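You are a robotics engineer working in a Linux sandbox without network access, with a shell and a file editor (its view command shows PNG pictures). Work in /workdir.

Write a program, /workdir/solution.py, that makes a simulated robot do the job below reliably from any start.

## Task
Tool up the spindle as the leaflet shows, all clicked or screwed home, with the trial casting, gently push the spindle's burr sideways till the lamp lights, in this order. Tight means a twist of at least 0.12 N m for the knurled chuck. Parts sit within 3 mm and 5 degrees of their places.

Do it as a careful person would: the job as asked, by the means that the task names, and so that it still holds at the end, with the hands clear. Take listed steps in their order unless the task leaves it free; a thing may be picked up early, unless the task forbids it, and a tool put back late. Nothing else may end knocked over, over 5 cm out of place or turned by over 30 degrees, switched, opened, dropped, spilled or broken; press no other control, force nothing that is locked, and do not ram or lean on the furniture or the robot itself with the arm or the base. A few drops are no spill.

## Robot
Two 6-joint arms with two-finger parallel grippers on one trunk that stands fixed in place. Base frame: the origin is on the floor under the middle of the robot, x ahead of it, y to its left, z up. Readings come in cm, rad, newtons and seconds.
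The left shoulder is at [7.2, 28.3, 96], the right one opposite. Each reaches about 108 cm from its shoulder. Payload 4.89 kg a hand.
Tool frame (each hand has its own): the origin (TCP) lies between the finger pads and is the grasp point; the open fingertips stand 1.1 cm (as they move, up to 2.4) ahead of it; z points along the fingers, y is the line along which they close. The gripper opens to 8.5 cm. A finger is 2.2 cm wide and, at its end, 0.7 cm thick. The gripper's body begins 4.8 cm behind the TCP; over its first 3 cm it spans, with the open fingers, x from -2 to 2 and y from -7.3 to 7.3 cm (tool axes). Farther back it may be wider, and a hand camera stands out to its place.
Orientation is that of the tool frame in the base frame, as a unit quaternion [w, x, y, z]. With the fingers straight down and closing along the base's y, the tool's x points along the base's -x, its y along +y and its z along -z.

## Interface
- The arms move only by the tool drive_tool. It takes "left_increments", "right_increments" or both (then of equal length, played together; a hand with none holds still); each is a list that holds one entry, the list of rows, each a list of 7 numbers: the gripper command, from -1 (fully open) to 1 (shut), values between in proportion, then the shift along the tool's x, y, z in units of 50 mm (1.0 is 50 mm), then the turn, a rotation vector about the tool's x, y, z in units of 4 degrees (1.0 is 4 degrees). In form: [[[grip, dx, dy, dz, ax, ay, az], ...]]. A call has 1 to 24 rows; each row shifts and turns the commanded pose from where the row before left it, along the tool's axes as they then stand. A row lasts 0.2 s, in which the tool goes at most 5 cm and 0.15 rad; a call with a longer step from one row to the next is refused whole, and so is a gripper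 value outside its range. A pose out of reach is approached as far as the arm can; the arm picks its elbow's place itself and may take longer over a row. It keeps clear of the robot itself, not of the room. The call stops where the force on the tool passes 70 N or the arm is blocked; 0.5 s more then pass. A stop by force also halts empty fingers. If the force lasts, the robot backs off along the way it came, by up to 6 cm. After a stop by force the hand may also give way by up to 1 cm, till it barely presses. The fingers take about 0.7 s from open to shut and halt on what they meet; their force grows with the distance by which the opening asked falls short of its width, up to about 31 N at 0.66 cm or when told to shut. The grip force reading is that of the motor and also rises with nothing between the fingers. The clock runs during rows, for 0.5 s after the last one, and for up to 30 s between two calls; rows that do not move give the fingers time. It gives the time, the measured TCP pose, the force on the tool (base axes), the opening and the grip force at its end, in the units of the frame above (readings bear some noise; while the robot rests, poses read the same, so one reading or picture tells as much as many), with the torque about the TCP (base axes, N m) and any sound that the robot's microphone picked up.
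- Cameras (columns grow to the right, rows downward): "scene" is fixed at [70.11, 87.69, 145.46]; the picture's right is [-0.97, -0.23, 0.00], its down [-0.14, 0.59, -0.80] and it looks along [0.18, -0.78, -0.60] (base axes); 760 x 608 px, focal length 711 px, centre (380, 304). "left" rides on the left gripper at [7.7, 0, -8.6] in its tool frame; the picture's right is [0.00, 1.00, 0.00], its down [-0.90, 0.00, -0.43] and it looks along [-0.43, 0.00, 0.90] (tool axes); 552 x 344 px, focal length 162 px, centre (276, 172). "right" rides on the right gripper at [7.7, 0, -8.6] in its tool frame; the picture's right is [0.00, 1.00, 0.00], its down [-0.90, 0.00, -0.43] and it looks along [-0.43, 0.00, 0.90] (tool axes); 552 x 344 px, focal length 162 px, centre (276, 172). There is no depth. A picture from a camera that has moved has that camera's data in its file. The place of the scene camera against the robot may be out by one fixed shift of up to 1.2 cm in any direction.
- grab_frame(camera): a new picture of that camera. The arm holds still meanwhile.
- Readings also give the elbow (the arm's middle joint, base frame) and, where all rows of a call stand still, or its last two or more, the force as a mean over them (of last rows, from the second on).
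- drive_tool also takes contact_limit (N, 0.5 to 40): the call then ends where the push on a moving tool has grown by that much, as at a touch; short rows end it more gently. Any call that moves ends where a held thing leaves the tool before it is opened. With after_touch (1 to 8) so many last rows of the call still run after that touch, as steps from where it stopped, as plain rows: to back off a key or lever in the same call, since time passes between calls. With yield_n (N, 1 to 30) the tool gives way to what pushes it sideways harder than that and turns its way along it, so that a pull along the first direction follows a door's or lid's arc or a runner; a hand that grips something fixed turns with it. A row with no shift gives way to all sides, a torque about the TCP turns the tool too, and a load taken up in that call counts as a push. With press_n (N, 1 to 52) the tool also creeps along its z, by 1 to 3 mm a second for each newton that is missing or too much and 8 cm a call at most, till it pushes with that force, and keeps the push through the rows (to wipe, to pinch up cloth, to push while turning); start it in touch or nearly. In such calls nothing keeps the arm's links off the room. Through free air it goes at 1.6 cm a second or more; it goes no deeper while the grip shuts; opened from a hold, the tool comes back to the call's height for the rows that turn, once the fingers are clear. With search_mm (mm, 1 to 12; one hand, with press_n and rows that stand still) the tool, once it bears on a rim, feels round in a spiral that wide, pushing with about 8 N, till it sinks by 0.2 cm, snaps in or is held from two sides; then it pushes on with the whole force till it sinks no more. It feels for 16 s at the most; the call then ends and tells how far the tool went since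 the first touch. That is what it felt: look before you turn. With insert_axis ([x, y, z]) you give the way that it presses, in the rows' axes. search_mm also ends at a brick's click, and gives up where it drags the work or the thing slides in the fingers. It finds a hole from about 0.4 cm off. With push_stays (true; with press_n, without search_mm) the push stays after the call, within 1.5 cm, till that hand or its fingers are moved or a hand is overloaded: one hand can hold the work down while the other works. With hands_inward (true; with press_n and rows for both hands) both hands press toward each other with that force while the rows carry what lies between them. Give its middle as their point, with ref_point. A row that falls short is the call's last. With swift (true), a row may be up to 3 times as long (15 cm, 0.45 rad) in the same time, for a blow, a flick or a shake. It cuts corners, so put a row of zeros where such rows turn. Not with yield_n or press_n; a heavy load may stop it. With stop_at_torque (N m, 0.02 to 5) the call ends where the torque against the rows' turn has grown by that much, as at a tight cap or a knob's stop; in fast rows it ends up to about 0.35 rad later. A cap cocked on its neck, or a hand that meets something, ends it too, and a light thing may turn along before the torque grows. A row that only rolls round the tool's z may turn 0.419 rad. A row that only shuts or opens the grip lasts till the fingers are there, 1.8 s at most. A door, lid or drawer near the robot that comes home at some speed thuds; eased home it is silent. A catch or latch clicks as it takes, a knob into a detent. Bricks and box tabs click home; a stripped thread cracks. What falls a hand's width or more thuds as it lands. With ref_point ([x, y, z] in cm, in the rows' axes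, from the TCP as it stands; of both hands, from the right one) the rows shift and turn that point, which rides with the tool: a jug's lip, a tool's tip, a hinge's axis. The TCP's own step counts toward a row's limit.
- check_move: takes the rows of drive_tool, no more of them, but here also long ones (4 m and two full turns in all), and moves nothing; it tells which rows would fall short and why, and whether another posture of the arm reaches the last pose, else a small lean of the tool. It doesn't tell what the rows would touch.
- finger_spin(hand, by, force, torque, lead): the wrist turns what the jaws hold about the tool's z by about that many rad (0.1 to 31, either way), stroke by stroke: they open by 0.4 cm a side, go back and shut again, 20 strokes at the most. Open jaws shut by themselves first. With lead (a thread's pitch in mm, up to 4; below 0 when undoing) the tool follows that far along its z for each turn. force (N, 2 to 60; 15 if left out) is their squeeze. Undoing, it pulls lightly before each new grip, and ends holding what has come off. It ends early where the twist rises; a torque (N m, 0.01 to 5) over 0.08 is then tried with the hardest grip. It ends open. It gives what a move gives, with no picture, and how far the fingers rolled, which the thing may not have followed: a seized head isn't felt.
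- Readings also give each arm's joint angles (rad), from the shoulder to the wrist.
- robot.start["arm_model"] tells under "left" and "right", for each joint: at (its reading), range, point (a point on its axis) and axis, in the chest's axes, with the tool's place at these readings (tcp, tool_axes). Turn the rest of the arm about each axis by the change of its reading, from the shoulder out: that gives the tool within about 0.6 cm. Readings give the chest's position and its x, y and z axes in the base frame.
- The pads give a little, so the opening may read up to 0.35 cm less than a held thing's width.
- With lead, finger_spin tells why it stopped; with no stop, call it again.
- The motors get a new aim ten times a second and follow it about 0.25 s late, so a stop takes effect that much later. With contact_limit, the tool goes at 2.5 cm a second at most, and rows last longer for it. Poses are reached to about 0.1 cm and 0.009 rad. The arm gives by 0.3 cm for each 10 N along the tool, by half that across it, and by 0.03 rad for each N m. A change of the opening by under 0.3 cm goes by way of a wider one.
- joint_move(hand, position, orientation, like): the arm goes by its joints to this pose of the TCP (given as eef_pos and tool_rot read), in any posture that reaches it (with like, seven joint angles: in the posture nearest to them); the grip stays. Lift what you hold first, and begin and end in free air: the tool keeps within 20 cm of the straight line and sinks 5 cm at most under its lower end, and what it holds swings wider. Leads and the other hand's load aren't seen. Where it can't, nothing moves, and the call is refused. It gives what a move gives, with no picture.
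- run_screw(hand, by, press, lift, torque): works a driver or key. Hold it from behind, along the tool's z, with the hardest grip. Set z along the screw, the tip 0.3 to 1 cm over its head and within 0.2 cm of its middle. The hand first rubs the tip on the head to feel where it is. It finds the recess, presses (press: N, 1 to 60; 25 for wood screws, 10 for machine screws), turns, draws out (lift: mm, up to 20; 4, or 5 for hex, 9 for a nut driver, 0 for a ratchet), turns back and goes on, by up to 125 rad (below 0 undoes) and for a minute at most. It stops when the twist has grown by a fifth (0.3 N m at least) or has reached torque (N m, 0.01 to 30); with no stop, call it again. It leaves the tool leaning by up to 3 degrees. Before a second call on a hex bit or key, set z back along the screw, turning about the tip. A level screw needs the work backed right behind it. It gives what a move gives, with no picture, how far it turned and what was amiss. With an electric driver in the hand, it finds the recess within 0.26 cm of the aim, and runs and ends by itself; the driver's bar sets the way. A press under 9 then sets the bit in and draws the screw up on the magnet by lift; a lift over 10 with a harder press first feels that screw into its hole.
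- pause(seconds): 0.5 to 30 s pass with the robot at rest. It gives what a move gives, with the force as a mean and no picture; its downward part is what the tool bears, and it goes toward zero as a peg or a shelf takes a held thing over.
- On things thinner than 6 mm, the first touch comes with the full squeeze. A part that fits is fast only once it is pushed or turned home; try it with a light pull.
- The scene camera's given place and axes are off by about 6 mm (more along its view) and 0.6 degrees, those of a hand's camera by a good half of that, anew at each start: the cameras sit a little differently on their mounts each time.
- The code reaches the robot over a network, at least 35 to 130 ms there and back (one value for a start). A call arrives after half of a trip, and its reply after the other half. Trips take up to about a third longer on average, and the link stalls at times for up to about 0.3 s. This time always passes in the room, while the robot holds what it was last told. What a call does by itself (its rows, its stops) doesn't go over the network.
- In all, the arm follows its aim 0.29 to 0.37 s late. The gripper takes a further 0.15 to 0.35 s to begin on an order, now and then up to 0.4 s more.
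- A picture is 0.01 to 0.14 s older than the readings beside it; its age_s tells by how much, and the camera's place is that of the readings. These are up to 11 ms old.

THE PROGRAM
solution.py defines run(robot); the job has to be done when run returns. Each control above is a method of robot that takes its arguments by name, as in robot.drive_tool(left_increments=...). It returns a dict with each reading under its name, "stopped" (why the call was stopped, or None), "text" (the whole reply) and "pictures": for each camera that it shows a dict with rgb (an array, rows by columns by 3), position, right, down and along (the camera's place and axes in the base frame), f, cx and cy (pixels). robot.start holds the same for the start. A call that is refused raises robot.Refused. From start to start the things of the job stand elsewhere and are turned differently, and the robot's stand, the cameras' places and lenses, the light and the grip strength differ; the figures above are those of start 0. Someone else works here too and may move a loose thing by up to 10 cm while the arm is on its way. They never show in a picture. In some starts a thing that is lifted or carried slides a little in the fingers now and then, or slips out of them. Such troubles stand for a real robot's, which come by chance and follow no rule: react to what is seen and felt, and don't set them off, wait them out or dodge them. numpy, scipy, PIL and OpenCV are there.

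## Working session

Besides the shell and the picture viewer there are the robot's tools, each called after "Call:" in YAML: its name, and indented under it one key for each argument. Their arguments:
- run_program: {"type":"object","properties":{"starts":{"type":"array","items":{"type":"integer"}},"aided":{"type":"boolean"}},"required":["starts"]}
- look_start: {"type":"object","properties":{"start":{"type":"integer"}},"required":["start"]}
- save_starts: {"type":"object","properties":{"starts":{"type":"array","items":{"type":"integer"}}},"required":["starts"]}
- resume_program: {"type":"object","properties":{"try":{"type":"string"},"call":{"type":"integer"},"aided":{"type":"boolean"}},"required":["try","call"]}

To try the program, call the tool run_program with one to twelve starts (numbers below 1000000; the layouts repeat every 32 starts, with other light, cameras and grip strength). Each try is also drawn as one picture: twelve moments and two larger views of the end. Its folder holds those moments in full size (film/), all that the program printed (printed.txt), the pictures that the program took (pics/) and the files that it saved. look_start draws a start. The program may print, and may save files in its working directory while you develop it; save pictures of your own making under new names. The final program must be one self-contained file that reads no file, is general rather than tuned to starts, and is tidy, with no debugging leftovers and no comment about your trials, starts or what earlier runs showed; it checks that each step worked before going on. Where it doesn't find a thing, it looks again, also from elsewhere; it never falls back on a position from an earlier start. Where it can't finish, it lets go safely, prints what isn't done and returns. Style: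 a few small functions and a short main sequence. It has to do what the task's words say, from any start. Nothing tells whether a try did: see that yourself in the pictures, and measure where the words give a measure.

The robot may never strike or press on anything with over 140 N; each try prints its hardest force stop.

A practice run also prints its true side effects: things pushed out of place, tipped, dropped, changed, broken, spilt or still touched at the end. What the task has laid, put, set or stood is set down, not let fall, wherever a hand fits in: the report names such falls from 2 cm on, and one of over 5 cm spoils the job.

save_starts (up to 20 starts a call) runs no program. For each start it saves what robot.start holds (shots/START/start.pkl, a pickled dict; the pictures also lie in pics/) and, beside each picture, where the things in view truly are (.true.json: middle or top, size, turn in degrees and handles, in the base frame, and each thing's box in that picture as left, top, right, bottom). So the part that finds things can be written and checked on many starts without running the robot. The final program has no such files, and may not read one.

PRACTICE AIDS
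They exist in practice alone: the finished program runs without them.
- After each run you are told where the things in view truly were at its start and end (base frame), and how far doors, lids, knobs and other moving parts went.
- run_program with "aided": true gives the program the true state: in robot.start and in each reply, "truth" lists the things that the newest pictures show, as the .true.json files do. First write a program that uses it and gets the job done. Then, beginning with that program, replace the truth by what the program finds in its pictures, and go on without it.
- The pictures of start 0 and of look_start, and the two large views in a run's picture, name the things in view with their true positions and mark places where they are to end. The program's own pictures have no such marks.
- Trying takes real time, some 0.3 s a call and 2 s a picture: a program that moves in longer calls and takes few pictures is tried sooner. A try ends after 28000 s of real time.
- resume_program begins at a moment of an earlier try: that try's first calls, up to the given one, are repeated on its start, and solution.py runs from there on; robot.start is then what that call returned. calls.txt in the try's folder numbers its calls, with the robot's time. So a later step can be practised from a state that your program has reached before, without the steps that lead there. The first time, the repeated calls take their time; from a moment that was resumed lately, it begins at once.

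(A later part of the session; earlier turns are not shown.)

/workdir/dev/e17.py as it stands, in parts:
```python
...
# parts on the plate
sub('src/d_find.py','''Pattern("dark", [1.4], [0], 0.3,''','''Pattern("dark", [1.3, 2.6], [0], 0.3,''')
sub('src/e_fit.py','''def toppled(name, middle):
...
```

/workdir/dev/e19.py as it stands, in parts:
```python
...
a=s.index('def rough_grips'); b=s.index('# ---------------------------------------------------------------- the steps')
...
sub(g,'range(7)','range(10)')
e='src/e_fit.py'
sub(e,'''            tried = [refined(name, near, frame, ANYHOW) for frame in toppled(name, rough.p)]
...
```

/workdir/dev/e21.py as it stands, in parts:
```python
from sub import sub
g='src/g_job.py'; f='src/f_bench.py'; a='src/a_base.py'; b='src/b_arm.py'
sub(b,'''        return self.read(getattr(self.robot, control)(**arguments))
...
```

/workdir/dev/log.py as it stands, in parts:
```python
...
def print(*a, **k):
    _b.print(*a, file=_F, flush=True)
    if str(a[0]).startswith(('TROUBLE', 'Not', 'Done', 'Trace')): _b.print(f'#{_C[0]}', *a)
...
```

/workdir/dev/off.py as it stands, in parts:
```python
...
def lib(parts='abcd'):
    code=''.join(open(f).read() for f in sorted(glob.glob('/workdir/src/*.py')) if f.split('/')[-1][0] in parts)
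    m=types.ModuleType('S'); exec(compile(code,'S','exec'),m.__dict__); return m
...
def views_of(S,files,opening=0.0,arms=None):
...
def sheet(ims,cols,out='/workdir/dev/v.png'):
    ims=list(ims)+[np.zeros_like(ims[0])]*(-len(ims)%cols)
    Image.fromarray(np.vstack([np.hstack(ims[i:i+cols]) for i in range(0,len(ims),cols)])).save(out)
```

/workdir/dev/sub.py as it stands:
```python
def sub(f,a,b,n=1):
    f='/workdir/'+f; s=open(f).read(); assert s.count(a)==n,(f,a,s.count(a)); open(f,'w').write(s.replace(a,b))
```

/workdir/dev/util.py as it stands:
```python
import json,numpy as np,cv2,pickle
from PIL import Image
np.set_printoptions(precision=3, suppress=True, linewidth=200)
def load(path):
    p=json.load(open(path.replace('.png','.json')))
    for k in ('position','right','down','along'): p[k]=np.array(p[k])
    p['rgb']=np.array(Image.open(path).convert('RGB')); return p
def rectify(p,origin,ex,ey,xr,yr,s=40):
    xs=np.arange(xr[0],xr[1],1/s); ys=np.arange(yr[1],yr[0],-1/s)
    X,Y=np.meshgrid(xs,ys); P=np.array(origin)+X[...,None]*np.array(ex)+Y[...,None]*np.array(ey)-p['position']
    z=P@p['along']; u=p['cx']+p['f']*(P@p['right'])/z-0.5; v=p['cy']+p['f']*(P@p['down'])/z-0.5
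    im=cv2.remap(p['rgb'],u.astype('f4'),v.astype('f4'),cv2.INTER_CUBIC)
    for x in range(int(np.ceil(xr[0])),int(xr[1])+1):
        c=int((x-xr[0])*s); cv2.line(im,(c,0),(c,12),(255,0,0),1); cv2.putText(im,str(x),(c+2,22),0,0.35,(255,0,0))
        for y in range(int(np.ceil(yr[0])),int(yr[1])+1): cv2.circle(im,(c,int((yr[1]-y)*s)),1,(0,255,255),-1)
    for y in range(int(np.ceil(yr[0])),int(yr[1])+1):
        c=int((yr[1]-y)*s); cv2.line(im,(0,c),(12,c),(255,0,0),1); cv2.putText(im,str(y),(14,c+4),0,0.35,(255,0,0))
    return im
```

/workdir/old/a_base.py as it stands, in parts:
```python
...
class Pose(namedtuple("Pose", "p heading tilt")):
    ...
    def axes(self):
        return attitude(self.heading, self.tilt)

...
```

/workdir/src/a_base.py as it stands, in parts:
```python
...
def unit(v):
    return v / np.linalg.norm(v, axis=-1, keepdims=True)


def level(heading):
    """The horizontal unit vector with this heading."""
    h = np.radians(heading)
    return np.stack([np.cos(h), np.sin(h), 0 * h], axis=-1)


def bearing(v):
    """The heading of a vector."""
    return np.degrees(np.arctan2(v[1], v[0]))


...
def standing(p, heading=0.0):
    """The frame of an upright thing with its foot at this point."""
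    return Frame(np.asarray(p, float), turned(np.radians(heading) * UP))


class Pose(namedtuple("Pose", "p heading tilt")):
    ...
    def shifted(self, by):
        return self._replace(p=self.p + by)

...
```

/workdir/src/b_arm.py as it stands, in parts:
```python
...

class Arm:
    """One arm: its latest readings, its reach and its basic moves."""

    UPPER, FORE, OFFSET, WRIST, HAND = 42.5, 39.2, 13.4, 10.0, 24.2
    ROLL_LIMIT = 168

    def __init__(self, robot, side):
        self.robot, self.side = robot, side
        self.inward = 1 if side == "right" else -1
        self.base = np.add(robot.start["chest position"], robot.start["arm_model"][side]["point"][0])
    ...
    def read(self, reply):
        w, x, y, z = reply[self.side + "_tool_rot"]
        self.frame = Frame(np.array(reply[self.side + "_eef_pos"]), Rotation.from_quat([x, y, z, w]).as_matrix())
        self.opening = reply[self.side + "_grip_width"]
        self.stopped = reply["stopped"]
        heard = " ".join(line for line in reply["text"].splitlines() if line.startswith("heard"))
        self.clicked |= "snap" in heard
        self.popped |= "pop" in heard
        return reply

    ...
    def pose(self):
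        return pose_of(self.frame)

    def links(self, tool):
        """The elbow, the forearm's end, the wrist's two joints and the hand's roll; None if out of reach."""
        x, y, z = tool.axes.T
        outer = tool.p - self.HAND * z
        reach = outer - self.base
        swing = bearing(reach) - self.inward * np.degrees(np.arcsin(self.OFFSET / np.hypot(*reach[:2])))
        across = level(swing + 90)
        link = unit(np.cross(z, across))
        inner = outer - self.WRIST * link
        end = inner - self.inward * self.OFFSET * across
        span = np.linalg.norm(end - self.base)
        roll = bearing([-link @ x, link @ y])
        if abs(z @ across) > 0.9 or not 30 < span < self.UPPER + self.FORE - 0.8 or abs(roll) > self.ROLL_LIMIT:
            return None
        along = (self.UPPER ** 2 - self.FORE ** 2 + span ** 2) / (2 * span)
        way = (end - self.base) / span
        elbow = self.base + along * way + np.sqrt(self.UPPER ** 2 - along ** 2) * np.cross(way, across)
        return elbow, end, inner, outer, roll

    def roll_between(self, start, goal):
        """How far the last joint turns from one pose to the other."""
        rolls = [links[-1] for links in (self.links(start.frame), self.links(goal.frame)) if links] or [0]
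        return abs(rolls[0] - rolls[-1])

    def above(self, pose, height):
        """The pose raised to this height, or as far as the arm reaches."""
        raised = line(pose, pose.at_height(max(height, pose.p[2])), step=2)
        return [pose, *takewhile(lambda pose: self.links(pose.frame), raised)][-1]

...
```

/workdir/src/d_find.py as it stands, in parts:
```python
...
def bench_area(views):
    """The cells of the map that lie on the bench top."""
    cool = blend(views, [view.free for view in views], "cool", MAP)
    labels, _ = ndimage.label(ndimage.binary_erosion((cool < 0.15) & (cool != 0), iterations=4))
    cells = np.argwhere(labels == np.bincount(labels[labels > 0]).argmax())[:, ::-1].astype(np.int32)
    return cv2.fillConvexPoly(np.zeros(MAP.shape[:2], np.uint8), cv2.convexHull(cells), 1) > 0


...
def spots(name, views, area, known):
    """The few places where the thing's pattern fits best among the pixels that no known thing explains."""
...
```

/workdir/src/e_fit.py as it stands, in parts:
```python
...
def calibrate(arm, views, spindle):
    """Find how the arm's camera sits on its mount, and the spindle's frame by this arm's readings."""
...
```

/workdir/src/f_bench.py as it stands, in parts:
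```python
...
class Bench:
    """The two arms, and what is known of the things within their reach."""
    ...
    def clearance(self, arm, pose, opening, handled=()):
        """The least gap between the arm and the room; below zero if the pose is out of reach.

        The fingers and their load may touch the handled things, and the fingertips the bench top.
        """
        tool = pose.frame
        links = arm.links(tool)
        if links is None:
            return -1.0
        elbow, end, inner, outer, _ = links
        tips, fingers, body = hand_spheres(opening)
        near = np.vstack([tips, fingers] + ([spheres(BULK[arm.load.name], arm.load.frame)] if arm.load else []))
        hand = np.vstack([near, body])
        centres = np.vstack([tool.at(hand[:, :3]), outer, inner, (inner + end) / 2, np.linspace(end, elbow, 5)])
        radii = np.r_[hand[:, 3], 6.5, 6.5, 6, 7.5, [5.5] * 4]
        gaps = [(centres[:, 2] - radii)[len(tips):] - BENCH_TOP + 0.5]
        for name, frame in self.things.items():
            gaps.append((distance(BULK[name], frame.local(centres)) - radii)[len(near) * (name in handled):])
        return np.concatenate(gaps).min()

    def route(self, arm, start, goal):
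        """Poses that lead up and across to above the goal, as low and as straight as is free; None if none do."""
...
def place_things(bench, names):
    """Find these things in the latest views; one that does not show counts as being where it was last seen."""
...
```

View /workdir/runs/046_start101/film.png

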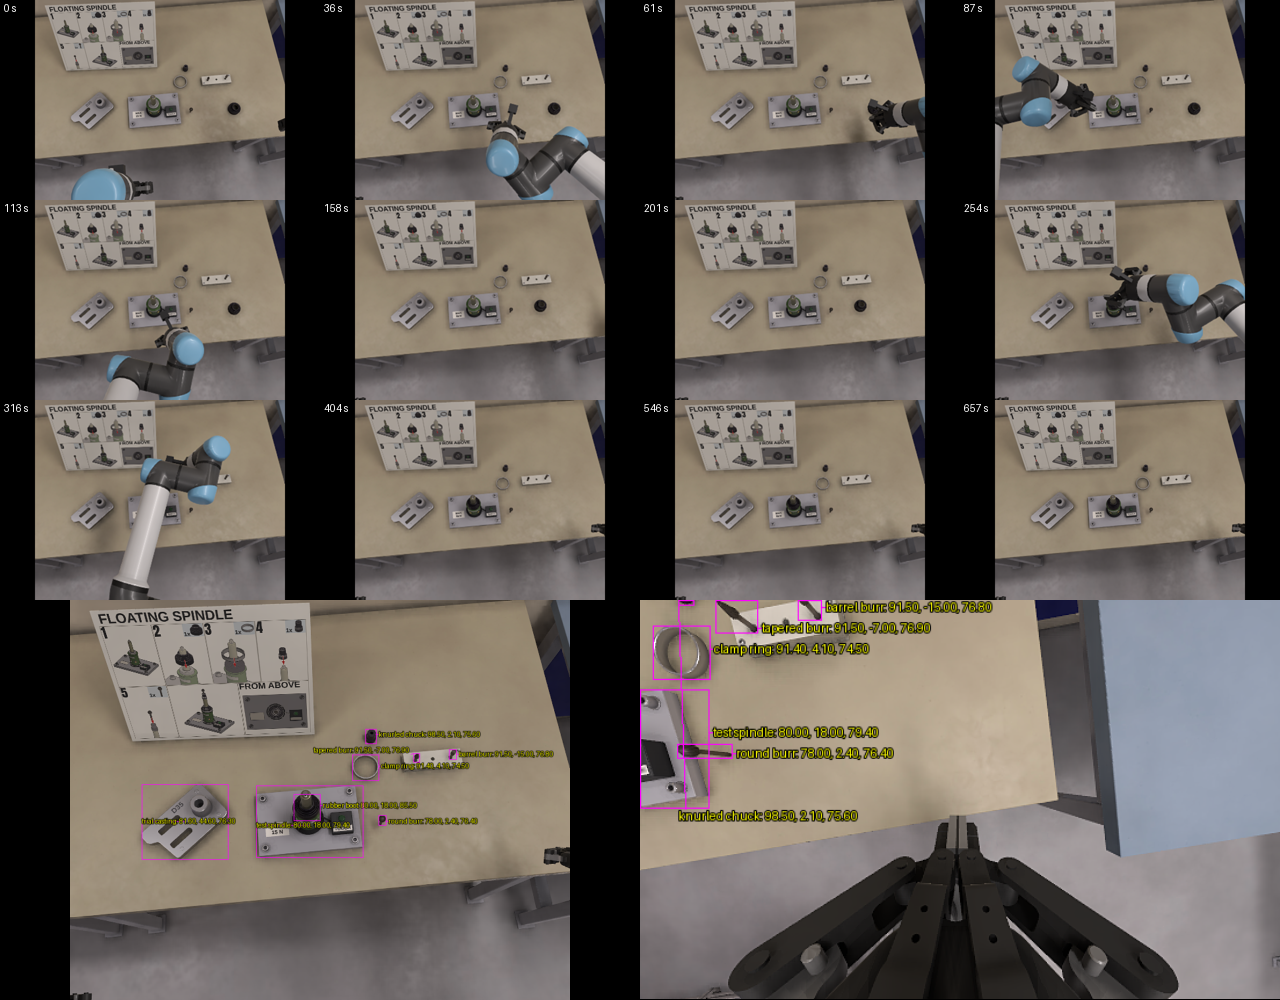

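View /workdir/runs/046_start104/film.png

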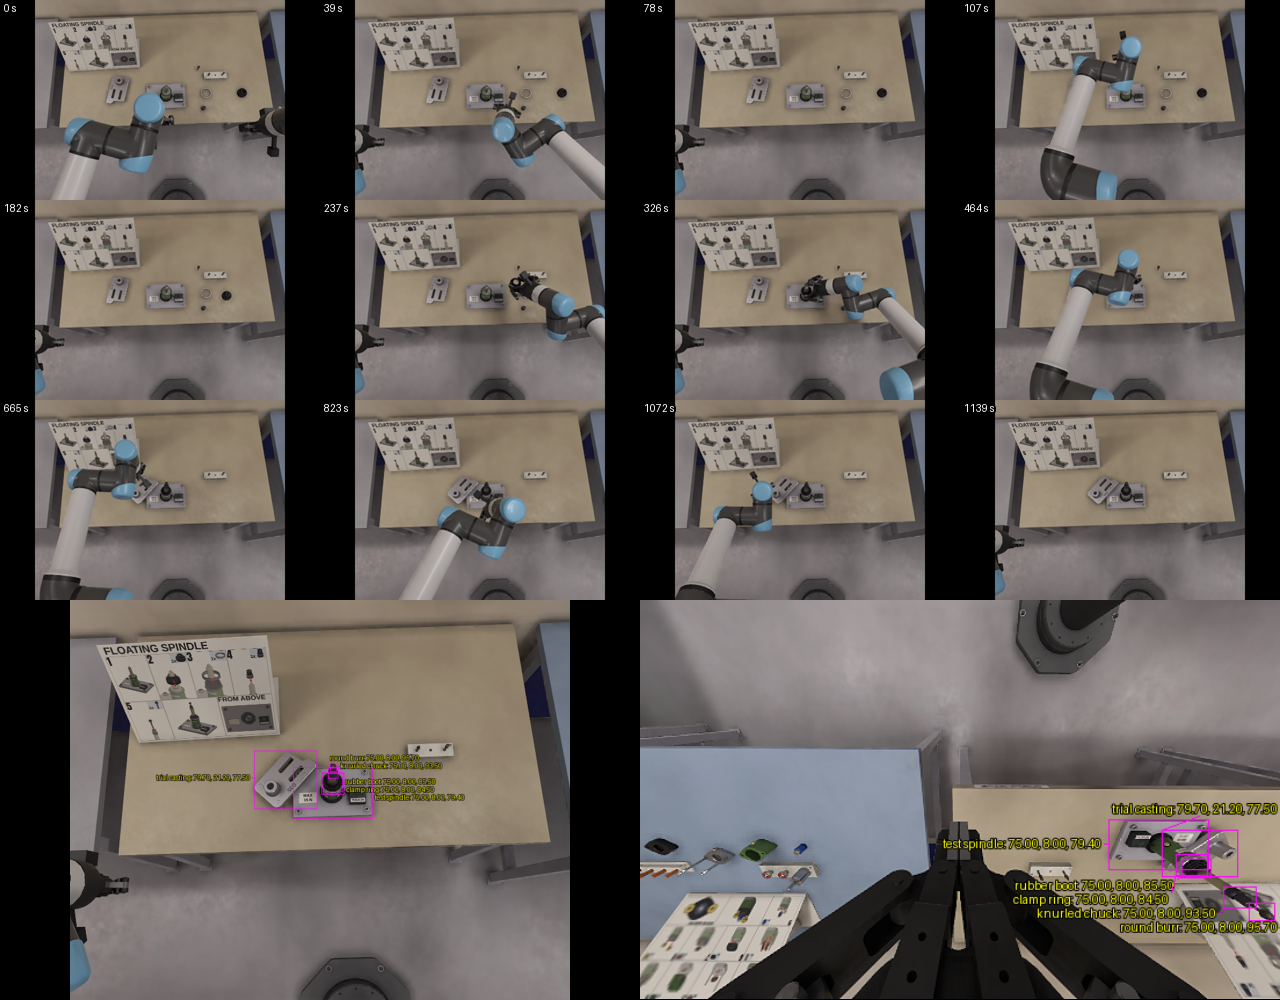

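```bash
cd /workdir && sed -n '85,240p' runs/046_start101/calls.txt | awk '{printf "%s:%s:%s ", $1,$2,substr($4,1,5)}'; echo; ls runs/046_start101/pics | tr '\n' ' ' | sed 's/[0-9_a-z]*\.json//g'
```

```text
85:179.9:drive 86:179.9:grab_ 87:182.5:drive 88:182.6:grab_ 89:185.2:drive 90:185.3:grab_ 91:187.8:drive 92:187.8:grab_ 93:201.4:drive 94:202.3:drive 95:208.2:drive 96:209.8:drive 97:211.5:drive 98:211.5:grab_ 99:213.7:drive 100:213.8:grab_ 101:215.6:drive 102:215.6:grab_ 103:216.7:joint 104:218.6:drive 105:219.8:drive 106:219.8:grab_ 107:225.7:drive 108:227.6:drive 109:229.3:drive 110:230.2:joint 111:231.1:joint 112:233.8:drive 113:236.6:drive 114:239.3:drive 115:242.0:drive 116:244.7:drive 117:247.4:drive 118:250.1:drive 119:251.8:drive 120:254.4:drive 121:260.4:drive 122:265.9:drive 123:267.8:drive 124:269.4:drive 125:270.7:drive 126:270.8:grab_ 127:272.7:drive 128:272.8:grab_ 129:274.6:drive 130:274.6:grab_ 131:275.6:joint 132:277.6:drive 133:278.7:drive 134:278.8:grab_ 135:281.0:drive 136:281.9:drive 137:283.3:drive 138:286.2:drive 139:287.5:drive 140:288.4:drive 141:289.3:drive 142:290.2:drive 143:293.4:drive 144:293.5:grab_ 145:295.9:drive 146:295.9:grab_ 147:298.1:drive 148:298.2:grab_ 149:300.8:drive 150:300.9:grab_ 151:303.4:drive 152:303.5:grab_ 153:309.2:drive 154:310.3:drive 155:315.7:drive 156:315.8:grab_ 157:318.4:drive 158:318.4:grab_ 159:321.0:drive 160:321.1:grab_ 161:323.6:drive 162:323.6:grab_ 163:334.0:drive 164:340.3:drive 165:343.2:drive 166:344.8:drive 167:346.7:drive 168:346.7:grab_ 169:349.0:drive 170:349.0:grab_ 171:350.8:drive 172:350.8:grab_ 173:351.9:joint 174:354.0:drive 175:355.1:drive 176:355.2:grab_ 177:358.8:drive 178:359.7:drive 179:361.0:drive 180:363.0:drive 181:364.3:drive 182:365.2:drive 183:366.1:drive 184:367.0:drive 185:370.2:drive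 186:370.3:grab_ 187:372.7:drive 188:372.8:grab_ 189:403.7:drive 190:404.6:drive 191:405.5:drive 192:406.4:drive 193:407.3:drive 194:408.2:drive 195:439.2:drive 196:440.1:drive 197:441.0:drive 198:441.9:drive 199:442.8:drive 200:443.7:drive 201:474.6:drive 202:475.6:drive 203:476.5:drive 204:477.4:drive 205:478.3:drive 206:479.2:drive 207:510.1:drive 208:511.0:drive 209:511.9:drive 210:512.9:drive 211:513.8:drive 212:514.7:drive 213:545.6:drive 214:546.5:drive 215:547.4:drive 216:548.3:drive 217:549.3:drive 218:550.2:drive 219:581.1:drive 220:582.0:drive 221:582.9:drive 222:583.8:drive 223:584.8:drive 224:585.7:drive 225:616.6:drive 226:617.5:drive 227:618.4:drive 228:619.3:drive 229:620.2:drive 230:621.1:drive 231:652.0:drive 232:653.0:drive 233:653.9:drive 234:654.8:drive 235:655.7:drive 236:656.6:drive 
 000_left.png  000_right.png  000_scene.png  005_right.png  007_right.png  011_left.png  014_left.png  019_right.png  021_right.png  024_right.png  028_right.png  031_right.png  033_right.png  036_right.png  038_right.png  040_right.png  043_right.png  045_right.png  050_left.png  052_left.png  055_left.png  059_left.png  062_left.png  064_left.png  067_left.png  069_left.png  071_left.png  074_left.png  082_right.png  091_right.png  093_right.png  096_right.png  098_right.png  100_right.png  108_left.png  110_left.png  112_left.png  114_left.png  121_right.png  124_right.png  126_right.png  130_right.png  154_right.png  156_right.png  158_right.png  162_right.png  173_right.png  175_right.png  178_right.png  180_right.png  182_right.png  187_left.png  189_left.png  191_left.png  193_left.png  200_right.png  202_right.png  204_right.png  209_right.png  219_right.png  222_right.png 
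```

```bash
cd /workdir/dev && cat > show.py <<'EOF'
from off import *
run=sys.argv[1]; ims=[]
for n in sys.argv[2:]:
    f=glob.glob(f'/workdir/runs/{run}/pics/{int(n):03d}_*.png')[0]; im=np.array(Image.open(f).convert('RGB')); j=json.load(open(f[:-4]+'.json'))
    cv2.putText(im,f"{n} {np.round(j['position'],1)} {np.round(j['along'],2)}",(4,16),0,0.5,(255,255,0),1); ims.append(im)
sheet(ims,3)
EOF
python show.py 046_start101 154 156 158 162 200 202 204 209 222
```

```text
(no output)
```

View /workdir/dev/v.png

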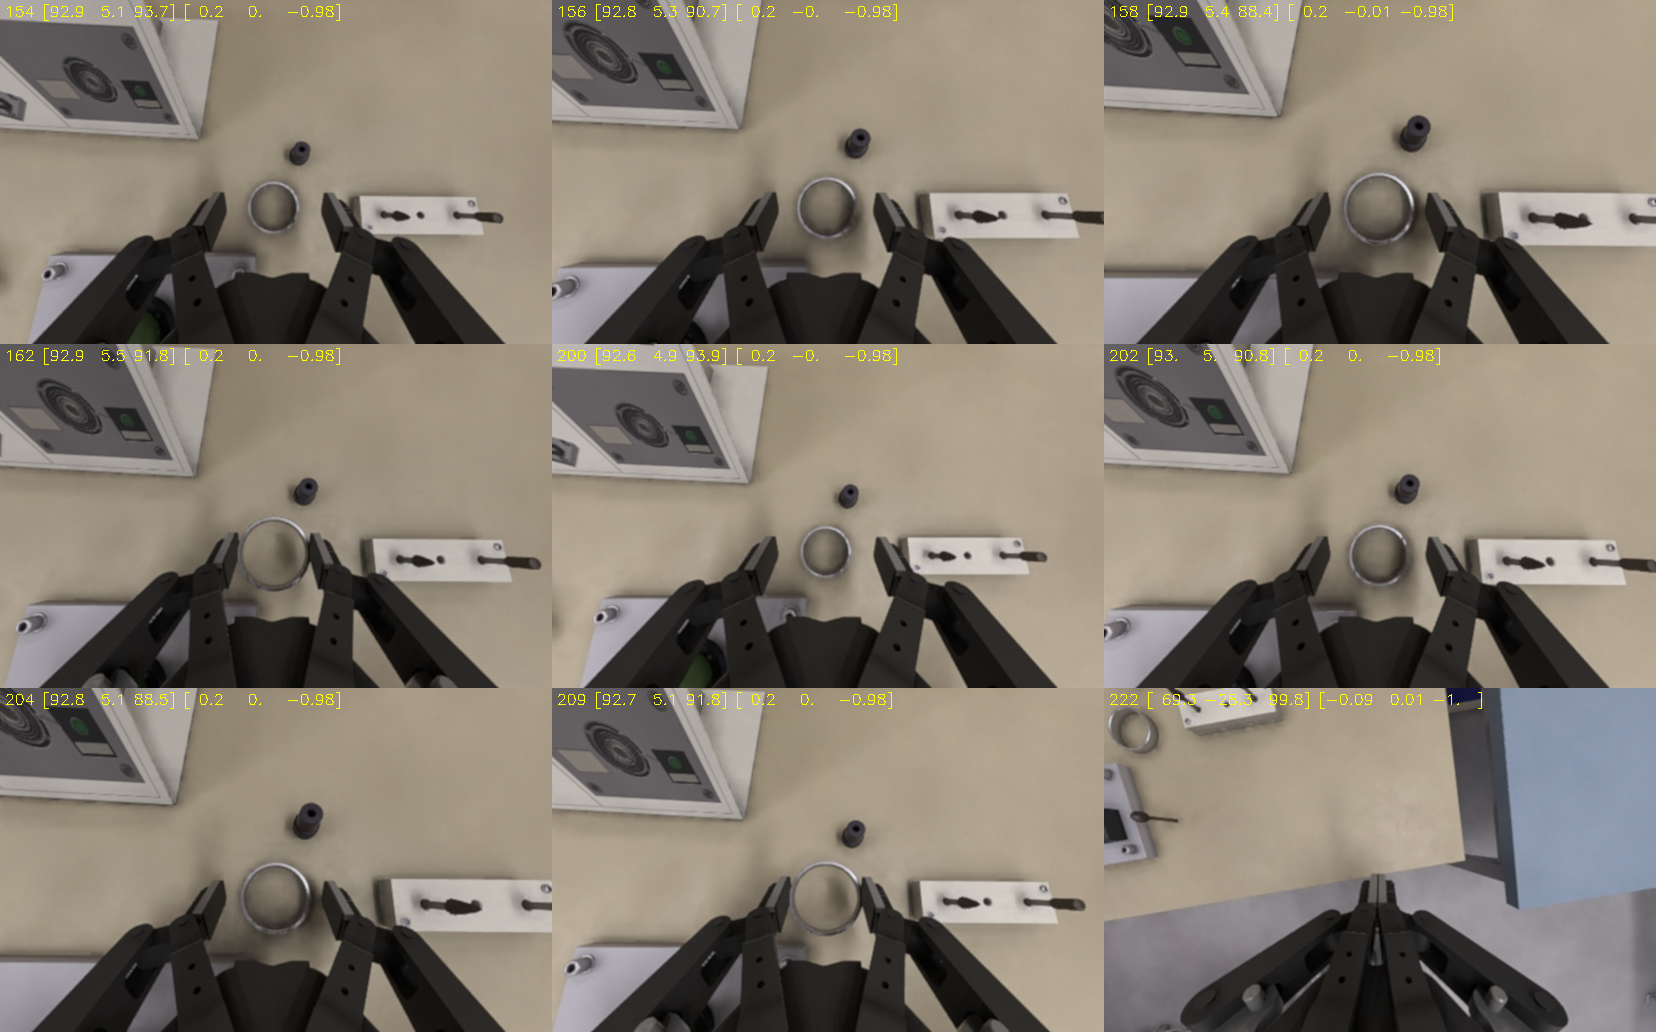

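```bash
cd /workdir/dev && cat > t27.py <<'EOF'
from off import *
np.set_printoptions(precision=2,suppress=True)
S=lib('abcdefg'); vs,arms=views_of(S,['/workdir/runs/046_start101/pics/219_right.png']); print(arms['right'].pose)
vs,arms=views_of(S,['/workdir/runs/046_start101/pics/222_right.png']); a=arms['right']; print(a.pose)
def info(a,tool):
    x,y,z=tool.axes.T; outer=tool.p-a.HAND*z; reach=outer-a.base
    swing=S.bearing(reach)-a.inward*np.degrees(np.arcsin(a.OFFSET/np.hypot(*reach[:2]))); across=S.level(swing+90)
    link=S.unit(np.cross(z,across)); inner=outer-a.WRIST*link; end=inner-a.inward*a.OFFSET*across
    return 'span',np.linalg.norm(end-a.base),'roll',S.bearing([-link@x,link@y]),'z.across',z@across
for h in (0,5,10,15): print(h,info(a,a.pose.shifted(h*S.UP).frame))
print(info(a,a.rest.frame))
EOF
python t27.py; cat fake.py
```

```text
Pose(p=array([ 66.52, -10.65,  89.34]), heading=np.float64(-0.002904899649948829), tilt=np.float64(19.890982630900133))
Pose(p=array([ 65.21, -27.7 ,  89.17]), heading=np.float64(-9.977164815003686), tilt=np.float64(20.060996994401002))
0 ('span', np.float64(44.09526062079719), 'roll', np.float64(-168.1573115762233), 'z.across', np.float64(-0.07473384561403598))
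5 ('span', np.float64(45.767832097901426), 'roll', np.float64(-168.1573115762233), 'z.across', np.float64(-0.07473384561403598))
10 ('span', np.float64(47.90612592004664), 'roll', np.float64(-168.1573115762233), 'z.across', np.float64(-0.07473384561403598))
15 ('span', np.float64(50.45095981637053), 'roll', np.float64(-168.1573115762233), 'z.across', np.float64(-0.07473384561403598))
('span', np.float64(50.51392279169748), 'roll', np.float64(-29.04931924551288), 'z.across', np.float64(0.0))
"kinematic stand-in for checking the planner without the simulator"
from off import *
from scipy.spatial.transform import Rotation
import traceback
S=lib('abcdefgh')
N=dict(boot='rubber boot',ring='clamp ring',chuck='knurled chuck',burr='round burr',casting='trial casting',spindle='test spindle')
LEAF={0:(115.7,29.5,-15),2:(115.2,30.5,-12),4:(114.8,24.1,6),13:(110.5,29,-12),16:(94.6,32.5,11),29:(99.3,37.6,6),30:(104.2,20.6,1),6:(103.4,36.1,-1)}
def world(start,rng):
    T=truth(start); W={n:S.standing([*T[k]['centre'][:2],74],T[k]['yaw']) for n,k in N.items()}
    W['block']=S.standing(W['spindle'].p+[11.5,-29,0],90)
    if start%32==2: W['burr']=S.Frame(np.array([92.56,-35.03,74.03]),S.turned(np.radians(51.7)*S.level(S.bearing([0.19,0.76])+90)))
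    for _ in range(1000):
        x,y,h=LEAF.get(start%32) or (rng.uniform(94,116),rng.uniform(20,38),rng.uniform(-15,12))
        W['leaflet']=L=S.standing([x,y,74],h)
        if start%32 in LEAF or all(S.distance(S.BULK['leaflet'],L.local(S.spheres(S.BULK[n],W[n])[:,:3])).min()>4 for n in N): break
    return W
class Robot:
    def __init__(s,start,W):
        s.start=pickle.load(open(f'/workdir/shots/{start%32}/start.pkl','rb')); s.r=dict(s.start); s.rows=0; s.W=W
    def set(s,side,p,R):
        s.r[side+'_eef_pos']=p; x,y,z,w=Rotation.from_matrix(R).as_quat(); s.r[side+'_tool_rot']=[w,x,y,z]
    def drive_tool(s,**k):
        for side in('left','right'):
            if side+'_increments' in k:
                w,x,y,z=s.r[side+'_tool_rot']; R=Rotation.from_quat([x,y,z,w]).as_matrix(); p=np.array(s.r[side+'_eef_pos'],float)
                for row in k[side+'_increments'][0]:
                    assert np.linalg.norm(row[1:4])<=1 and np.radians(4*np.linalg.norm(row[4:]))<=0.15,row
                    p=p+R@np.array(row[1:4])*5; R=R@S.turned(np.radians(4*np.array(row[4:]))); s.rows+=1
                    s.r[side+'_grip_width']=max(4.25*(1-row[0]),2.3*(abs(p[2]-94.6)<0.01))
                s.set(side,p,R)
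        return dict(s.r,text='heard: snap',stopped=None)
    def joint_move(s,hand,position,orientation):
        s.r[hand+'_eef_pos']=position; s.r[hand+'_tool_rot']=orientation; return dict(s.r,stopped=None)
    Refused=ZeroDivisionError
    def finger_spin(s,**k): return dict(s.r,stopped='twist',**{'fingers rolled':25})
    def pause(s,**k): return dict(s.r,stopped=None)
def td(arm,heading,offset,**k):
    n=arm.load.name; h=S.SEAT[n]+(0.4 if offset.any() else 0)
    arm.settle(S.holding(arm.load.frame,arm.spindle.at(h*S.UP),heading)); return h
def patch(W):
    S.Arm.look=lambda self: types.SimpleNamespace(arm=self)
    S.bench_area=lambda v:None
    S.spots=lambda name,*a:[W[name]]
    S.locate=lambda name,v,r:S.Sighting(1,W[name])
    S.refined=lambda name,v,f,*a,**k:S.Sighting(1,f)
    S.calibrate=lambda arm,v,f:(f,1)
    S.check_grip=lambda arm:None; S.holds=lambda arm:arm.load is not None; S.touch_down=td; S.creep=lambda *a,**k:None; S.lamp_is_lit=lambda arm:True
_bg=S.best_grasp
def bg(bench,name,*a):
    r=_bg(bench,name,*a); r and G.append(f'{name} {r[0].side[0]}{r[1].heading:.0f}/{r[1].lean}/{r[1].depth}'); return r
S.best_grasp=bg
if __name__=='__main__':
    for start in map(int,sys.argv[1:]) if sys.argv[1:] else range(32):
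        W=world(start,np.random.default_rng(start)); patch(W); rob=Robot(start,W); G=[]; t=time.time()
        try: S.run(rob); msg='ok'
        except Exception as e: msg=repr(e)+' '+' '.join(f.name for f in traceback.extract_tb(e.__traceback__)[2:])
        print(start,rob.rows,round(time.time()-t,1),G,msg,flush=True)
```

```bash
cd /workdir && python - <<'EOF'
import pickle,numpy as np
s=pickle.load(open('shots/0/start.pkl','rb')); print(np.degrees(s['arm_model']['right']['range']))
EOF
cat > /tmp/ed3.py <<'EOF'
import sys; sys.path.insert(0,'/workdir/dev')
from sub import sub
A,B,C,D,E,F,G=('src/'+n for n in('a_base.py','b_arm.py','c_view.py','d_find.py','e_fit.py','f_bench.py','g_job.py'))
sub(B,'''class Arm:
''','''Links = namedtuple("Links", "elbow end inner outer roll excess")


class Arm:
''')
sub(B,'''        self.opening = reply''','''        # Wherever the arm stands, it must be able to move on: near a limit, that limit gives way a little.
        self.allowed_excess = max(self.links(self.frame).excess + 1, 0)
        self.opening = reply''')
sub(B,'''the wrist's two joints and the hand's roll; None if out of reach."""''','''the wrist's two joints, the hand's roll and the excess over the arm's limits."""''')
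sub(B,'''        if abs(z @ across) > 0.9 or not 30 < span < self.UPPER + self.FORE - 0.8 or abs(roll) > self.ROLL_LIMIT:
            return None
''','''        stretch = span - (self.UPPER + self.FORE - 0.8)
        excess = max(abs(roll) - self.ROLL_LIMIT, 3 * stretch, 30 - span, 100 * (abs(z @ across) - 0.9))
''')
sub(B,'''np.sqrt(self.UPPER ** 2 - along ** 2) * np.cross(way, across)
        return elbow, end, inner, outer, roll
''','''np.sqrt(max(self.UPPER ** 2 - along ** 2, 0)) * np.cross(way, across)
        return Links(elbow, end, inner, outer, roll, excess)
''')
sub(B,'''        rolls = [links[-1] for links in (self.links(start.frame), self.links(goal.frame)) if links] or [0]
        return abs(rolls[0] - rolls[-1])
''','''        return abs(self.links(start.frame).roll - self.links(goal.frame).roll)
''')
sub(B,'lambda pose: self.links(pose.frame), raised','lambda pose: self.links(pose.frame).excess < self.allowed_excess, raised')
sub(F,'''        links = arm.links(tool)
        if links is None:
            return -1.0
        elbow, end, inner, outer, _ = links
''','''        elbow, end, inner, outer, _, excess = arm.links(tool)
        if excess > arm.allowed_excess:
            return -1.0
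''')
EOF
python /tmp/ed3.py; awk 'length>120 {print FILENAME": "FNR": "length}' src/*.py
cd dev; cat > t27.py <<'EOF'
from off import *
np.set_printoptions(precision=2,suppress=True)
S=lib('abcdefg'); vs,arms=views_of(S,['/workdir/runs/046_start101/pics/222_right.png']); a=arms['right']
a.allowed_excess=a.links(a.frame).excess+1; print(a.allowed_excess)
b=S.Bench(a.robot); b.things={'spindle':S.standing([80,18,74],-90)}
r=b.route(a,a.pose,a.rest); print(r and len(r))
EOF
python t27.py; ls ../runs/046_start104/pics | grep png | tr '\n' ' '; sed -n '215,300p' ../runs/046_start104/calls.txt | awk '{printf "%s:%s:%s ", $1,$2,substr($4,1,5)}'
```

```text
[[-170.00001556  170.00001556]
 [ -94.99984018  112.00007092]
 [   0.            0.        ]
 [   2.00019566  164.00000153]
 [ -66.00015434  273.00006543]
 [-170.00001556  170.00001556]
 [-175.00021824  175.00021824]]
src/b_arm.py: 42: 121
1.139572297183605
26
000_left.png 000_right.png 000_scene.png 005_right.png 007_right.png 011_left.png 014_left.png 019_right.png 021_right.png 024_right.png 028_right.png 031_right.png 033_right.png 036_right.png 038_right.png 040_right.png 043_right.png 045_right.png 049_left.png 052_left.png 054_left.png 058_left.png 061_left.png 063_left.png 067_left.png 070_left.png 072_left.png 074_left.png 083_right.png 092_right.png 094_right.png 097_right.png 099_right.png 101_right.png 107_left.png 110_left.png 112_left.png 114_left.png 123_right.png 125_right.png 127_right.png 131_right.png 156_right.png 158_right.png 160_right.png 164_right.png 191_right.png 193_right.png 195_right.png 199_right.png 233_right.png 235_right.png 237_right.png 241_right.png 253_right.png 255_right.png 257_right.png 259_right.png 261_right.png 265_left.png 267_left.png 269_left.png 271_left.png 277_left.png 279_left.png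 281_left.png 285_left.png 300_left.png 302_left.png 304_left.png 308_left.png 321_right.png 323_right.png 325_right.png 327_right.png 329_right.png 334_left.png 336_left.png 338_left.png 340_left.png 349_right.png 351_right.png 353_right.png 356_right.png 358_right.png 361_left.png 363_left.png 365_left.png 367_left.png 378_right.png 380_right.png 382_right.png 384_right.png 386_right.png 391_left.png 393_left.png 395_left.png 397_left.png 407_right.png 409_right.png 411_right.png 413_right.png 415_right.png 419_left.png 424_left.png 426_left.png 428_left.png 437_right.png 439_right.png 441_right.png 443_right.png 445_right.png 449_left.png 451_left.png 453_left.png 455_left.png 464_right.png 466_right.png 468_right.png 470_right.png 472_right.png 478_left.png 480_left.png 482_left.png 484_left.png 493_right.png 495_right.png 497_right.png 499_right.png 501_right.png 505_left.png 507_left.png 509_left.png 511_left.png 520_right.png 522_right.png 524_right.png 526_right.png 528_right.png 532_left.png 534_left.png 537_left.png 539_left.png 549_right.png 551_right.png 553_right.png 555_right.png 557_right.png 560_left.png 562_left.png 564_left.png 566_left.png 215:550.7:drive 216:552.9:drive 217:552.9:grab_ 218:555.4:drive 219:555.4:grab_ 220:557.7:drive 221:557.7:grab_ 222:560.4:drive 223:560.4:grab_ 224:563.0:drive 225:563.1:grab_ 226:568.4:drive 227:572.9:drive 228:572.9:grab_ 229:575.6:drive 230:575.6:grab_ 231:578.2:drive 232:578.3:grab_ 233:580.8:drive 234:580.8:grab_ 235:598.4:drive 236:599.5:drive 237:600.9:drive 238:602.4:drive 239:602.4:grab_ 240:604.6:drive 241:604.6:grab_ 242:606.4:drive 243:606.4:grab_ 244:607.5:joint 245:608.9:drive 246:610.0:drive 247:610.1:grab_ 248:616.0:drive 249:618.1:drive 250:619.4:drive 251:620.4:joint 252:621.2:joint 253:623.9:drive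 254:626.6:drive 255:629.3:drive 256:631.0:drive 257:632.3:drive 258:638.4:drive 259:640.7:drive 260:642.0:drive 261:642.0:grab_ 262:644.0:drive 263:644.1:grab_ 264:645.9:drive 265:645.9:grab_ 266:646.9:joint 267:649.1:drive 268:650.2:drive 269:650.2:grab_ 270:656.7:drive 271:659.7:drive 272:660.5:drive 273:661.5:drive 274:662.3:drive 275:663.2:drive 276:664.5:drive 277:665.8:drive 278:667.1:drive 279:670.7:drive 280:676.0:drive 281:676.0:grab_ 282:679.4:drive 283:679.4:grab_ 284:681.9:drive 285:681.9:grab_ 286:685.4:drive 287:685.4:grab_ 288:689.0:drive 289:689.0:grab_ 290:693.9:drive 291:699.5:drive 292:701.6:drive 293:701.6:grab_ 294:704.3:drive 295:704.4:grab_ 296:707.1:drive 297:707.1:grab_ 298:709.7:drive 299:709.7:grab_ 300:715.0:drive 
```

```bash
cd /workdir && python - <<'EOF'
import sys; sys.path.insert(0,'dev')
from sub import sub
sub('src/b_arm.py',"the wrist's two joints, the hand's roll and the excess over the arm's limits.","the wrist's two joints, the hand's roll and the excess over the limits.")
EOF
cd dev && python show.py 046_start104 308 321 327 329 334 336 338 340 363 && cat > plain.py <<'EOF'
"offline state of a run without the hook: calibrated arms, known things, and views by picture number"
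from off import *
np.set_printoptions(precision=2,suppress=True,linewidth=200)
def rebuild(S,run):
    files=[f for f in sorted(glob.glob(f'/workdir/runs/{run}/pics/*.png')) if not f.split('/')[-1].startswith('000')]
    vs,arms=views_of(S,files[:25]); area=S.bench_area(vs[:4]); known={}
    for n in('spindle','casting','leaflet'): known[n]=S.spots(n,vs[:4],area,known)[0]
    for side,own in(('right',vs[:2]+vs[4:10]),('left',vs[2:4]+vs[15:21])):
        arms[side].spindle=known['spindle']=S.calibrate(arms[side],own,known['spindle'])[0]
    b=S.Bench(arms['left'].robot); b.arms=[arms['right'],arms['left']]; b.area=area; b.things=known; b.views=vs[4:]
    S.place_things(b,b.loose+['block'])
    num={int(f.split('/')[-1][:3]):f for f in files}
    return b,(lambda ns,opening=0:views_of(S,[num[n] for n in ns],opening,arms)[0]),sorted(num)
EOF
cat > t28.py <<'EOF'
from plain import *
S=lib('abcdefg'); b,views,nums=rebuild(S,'046_start104'); print({n:f.p for n,f in b.things.items()})
nums=[n for n in nums if n>320]; known={n:b.things[n] for n in('spindle','leaflet','block')}
for g in range(0,len(nums),9):
    V=views(nums[g:g+9]); sp=S.spots('casting',V,b.area,known); print(g,[(s.p,round(S.bearing(s.axes[:,0]))) for s in sp])
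EOF
python t28.py
```

```text
{'spindle': array([75.03,  7.95, 74.  ]), 'casting': array([79.35, 35.26, 74.  ]), 'leaflet': array([102.25,  43.75,  74.  ]), 'boot': array([ 75.62, -35.26,  74.  ]), 'block': array([ 86.55, -20.94,  74.  ]), 'ring': array([ 76.02, -14.89,  74.  ]), 'chuck': array([ 67.44, -12.64,  74.  ]), 'burr': array([ 90.9 , -11.29,  74.  ])}
0 [(array([80., 21., 74.]), 140), (array([73.5 , 26.75, 74.  ]), -40), (array([80.5 , 23.75, 74.  ]), 168)]
9 [(array([79.75, 21.25, 74.  ]), 140)]
18 [(array([80.  , 21.25, 74.  ]), 140)]
27 [(array([79.75, 21.  , 74.  ]), 140)]
36 [(array([79.75, 21.25, 74.  ]), 140)]
45 [(array([79.75, 21.25, 74.  ]), 140)]
54 [(array([80.  , 21.25, 74.  ]), 140), (array([73.5 , 26.75, 74.  ]), -40)]
63 [(array([79.75, 21.  , 74.  ]), 136), (array([80.5 , 23.75, 74.  ]), 164), (array([73.5, 27. , 74. ]), -44)]
72 [(array([79.75, 21.25, 74.  ]), 140)]
```

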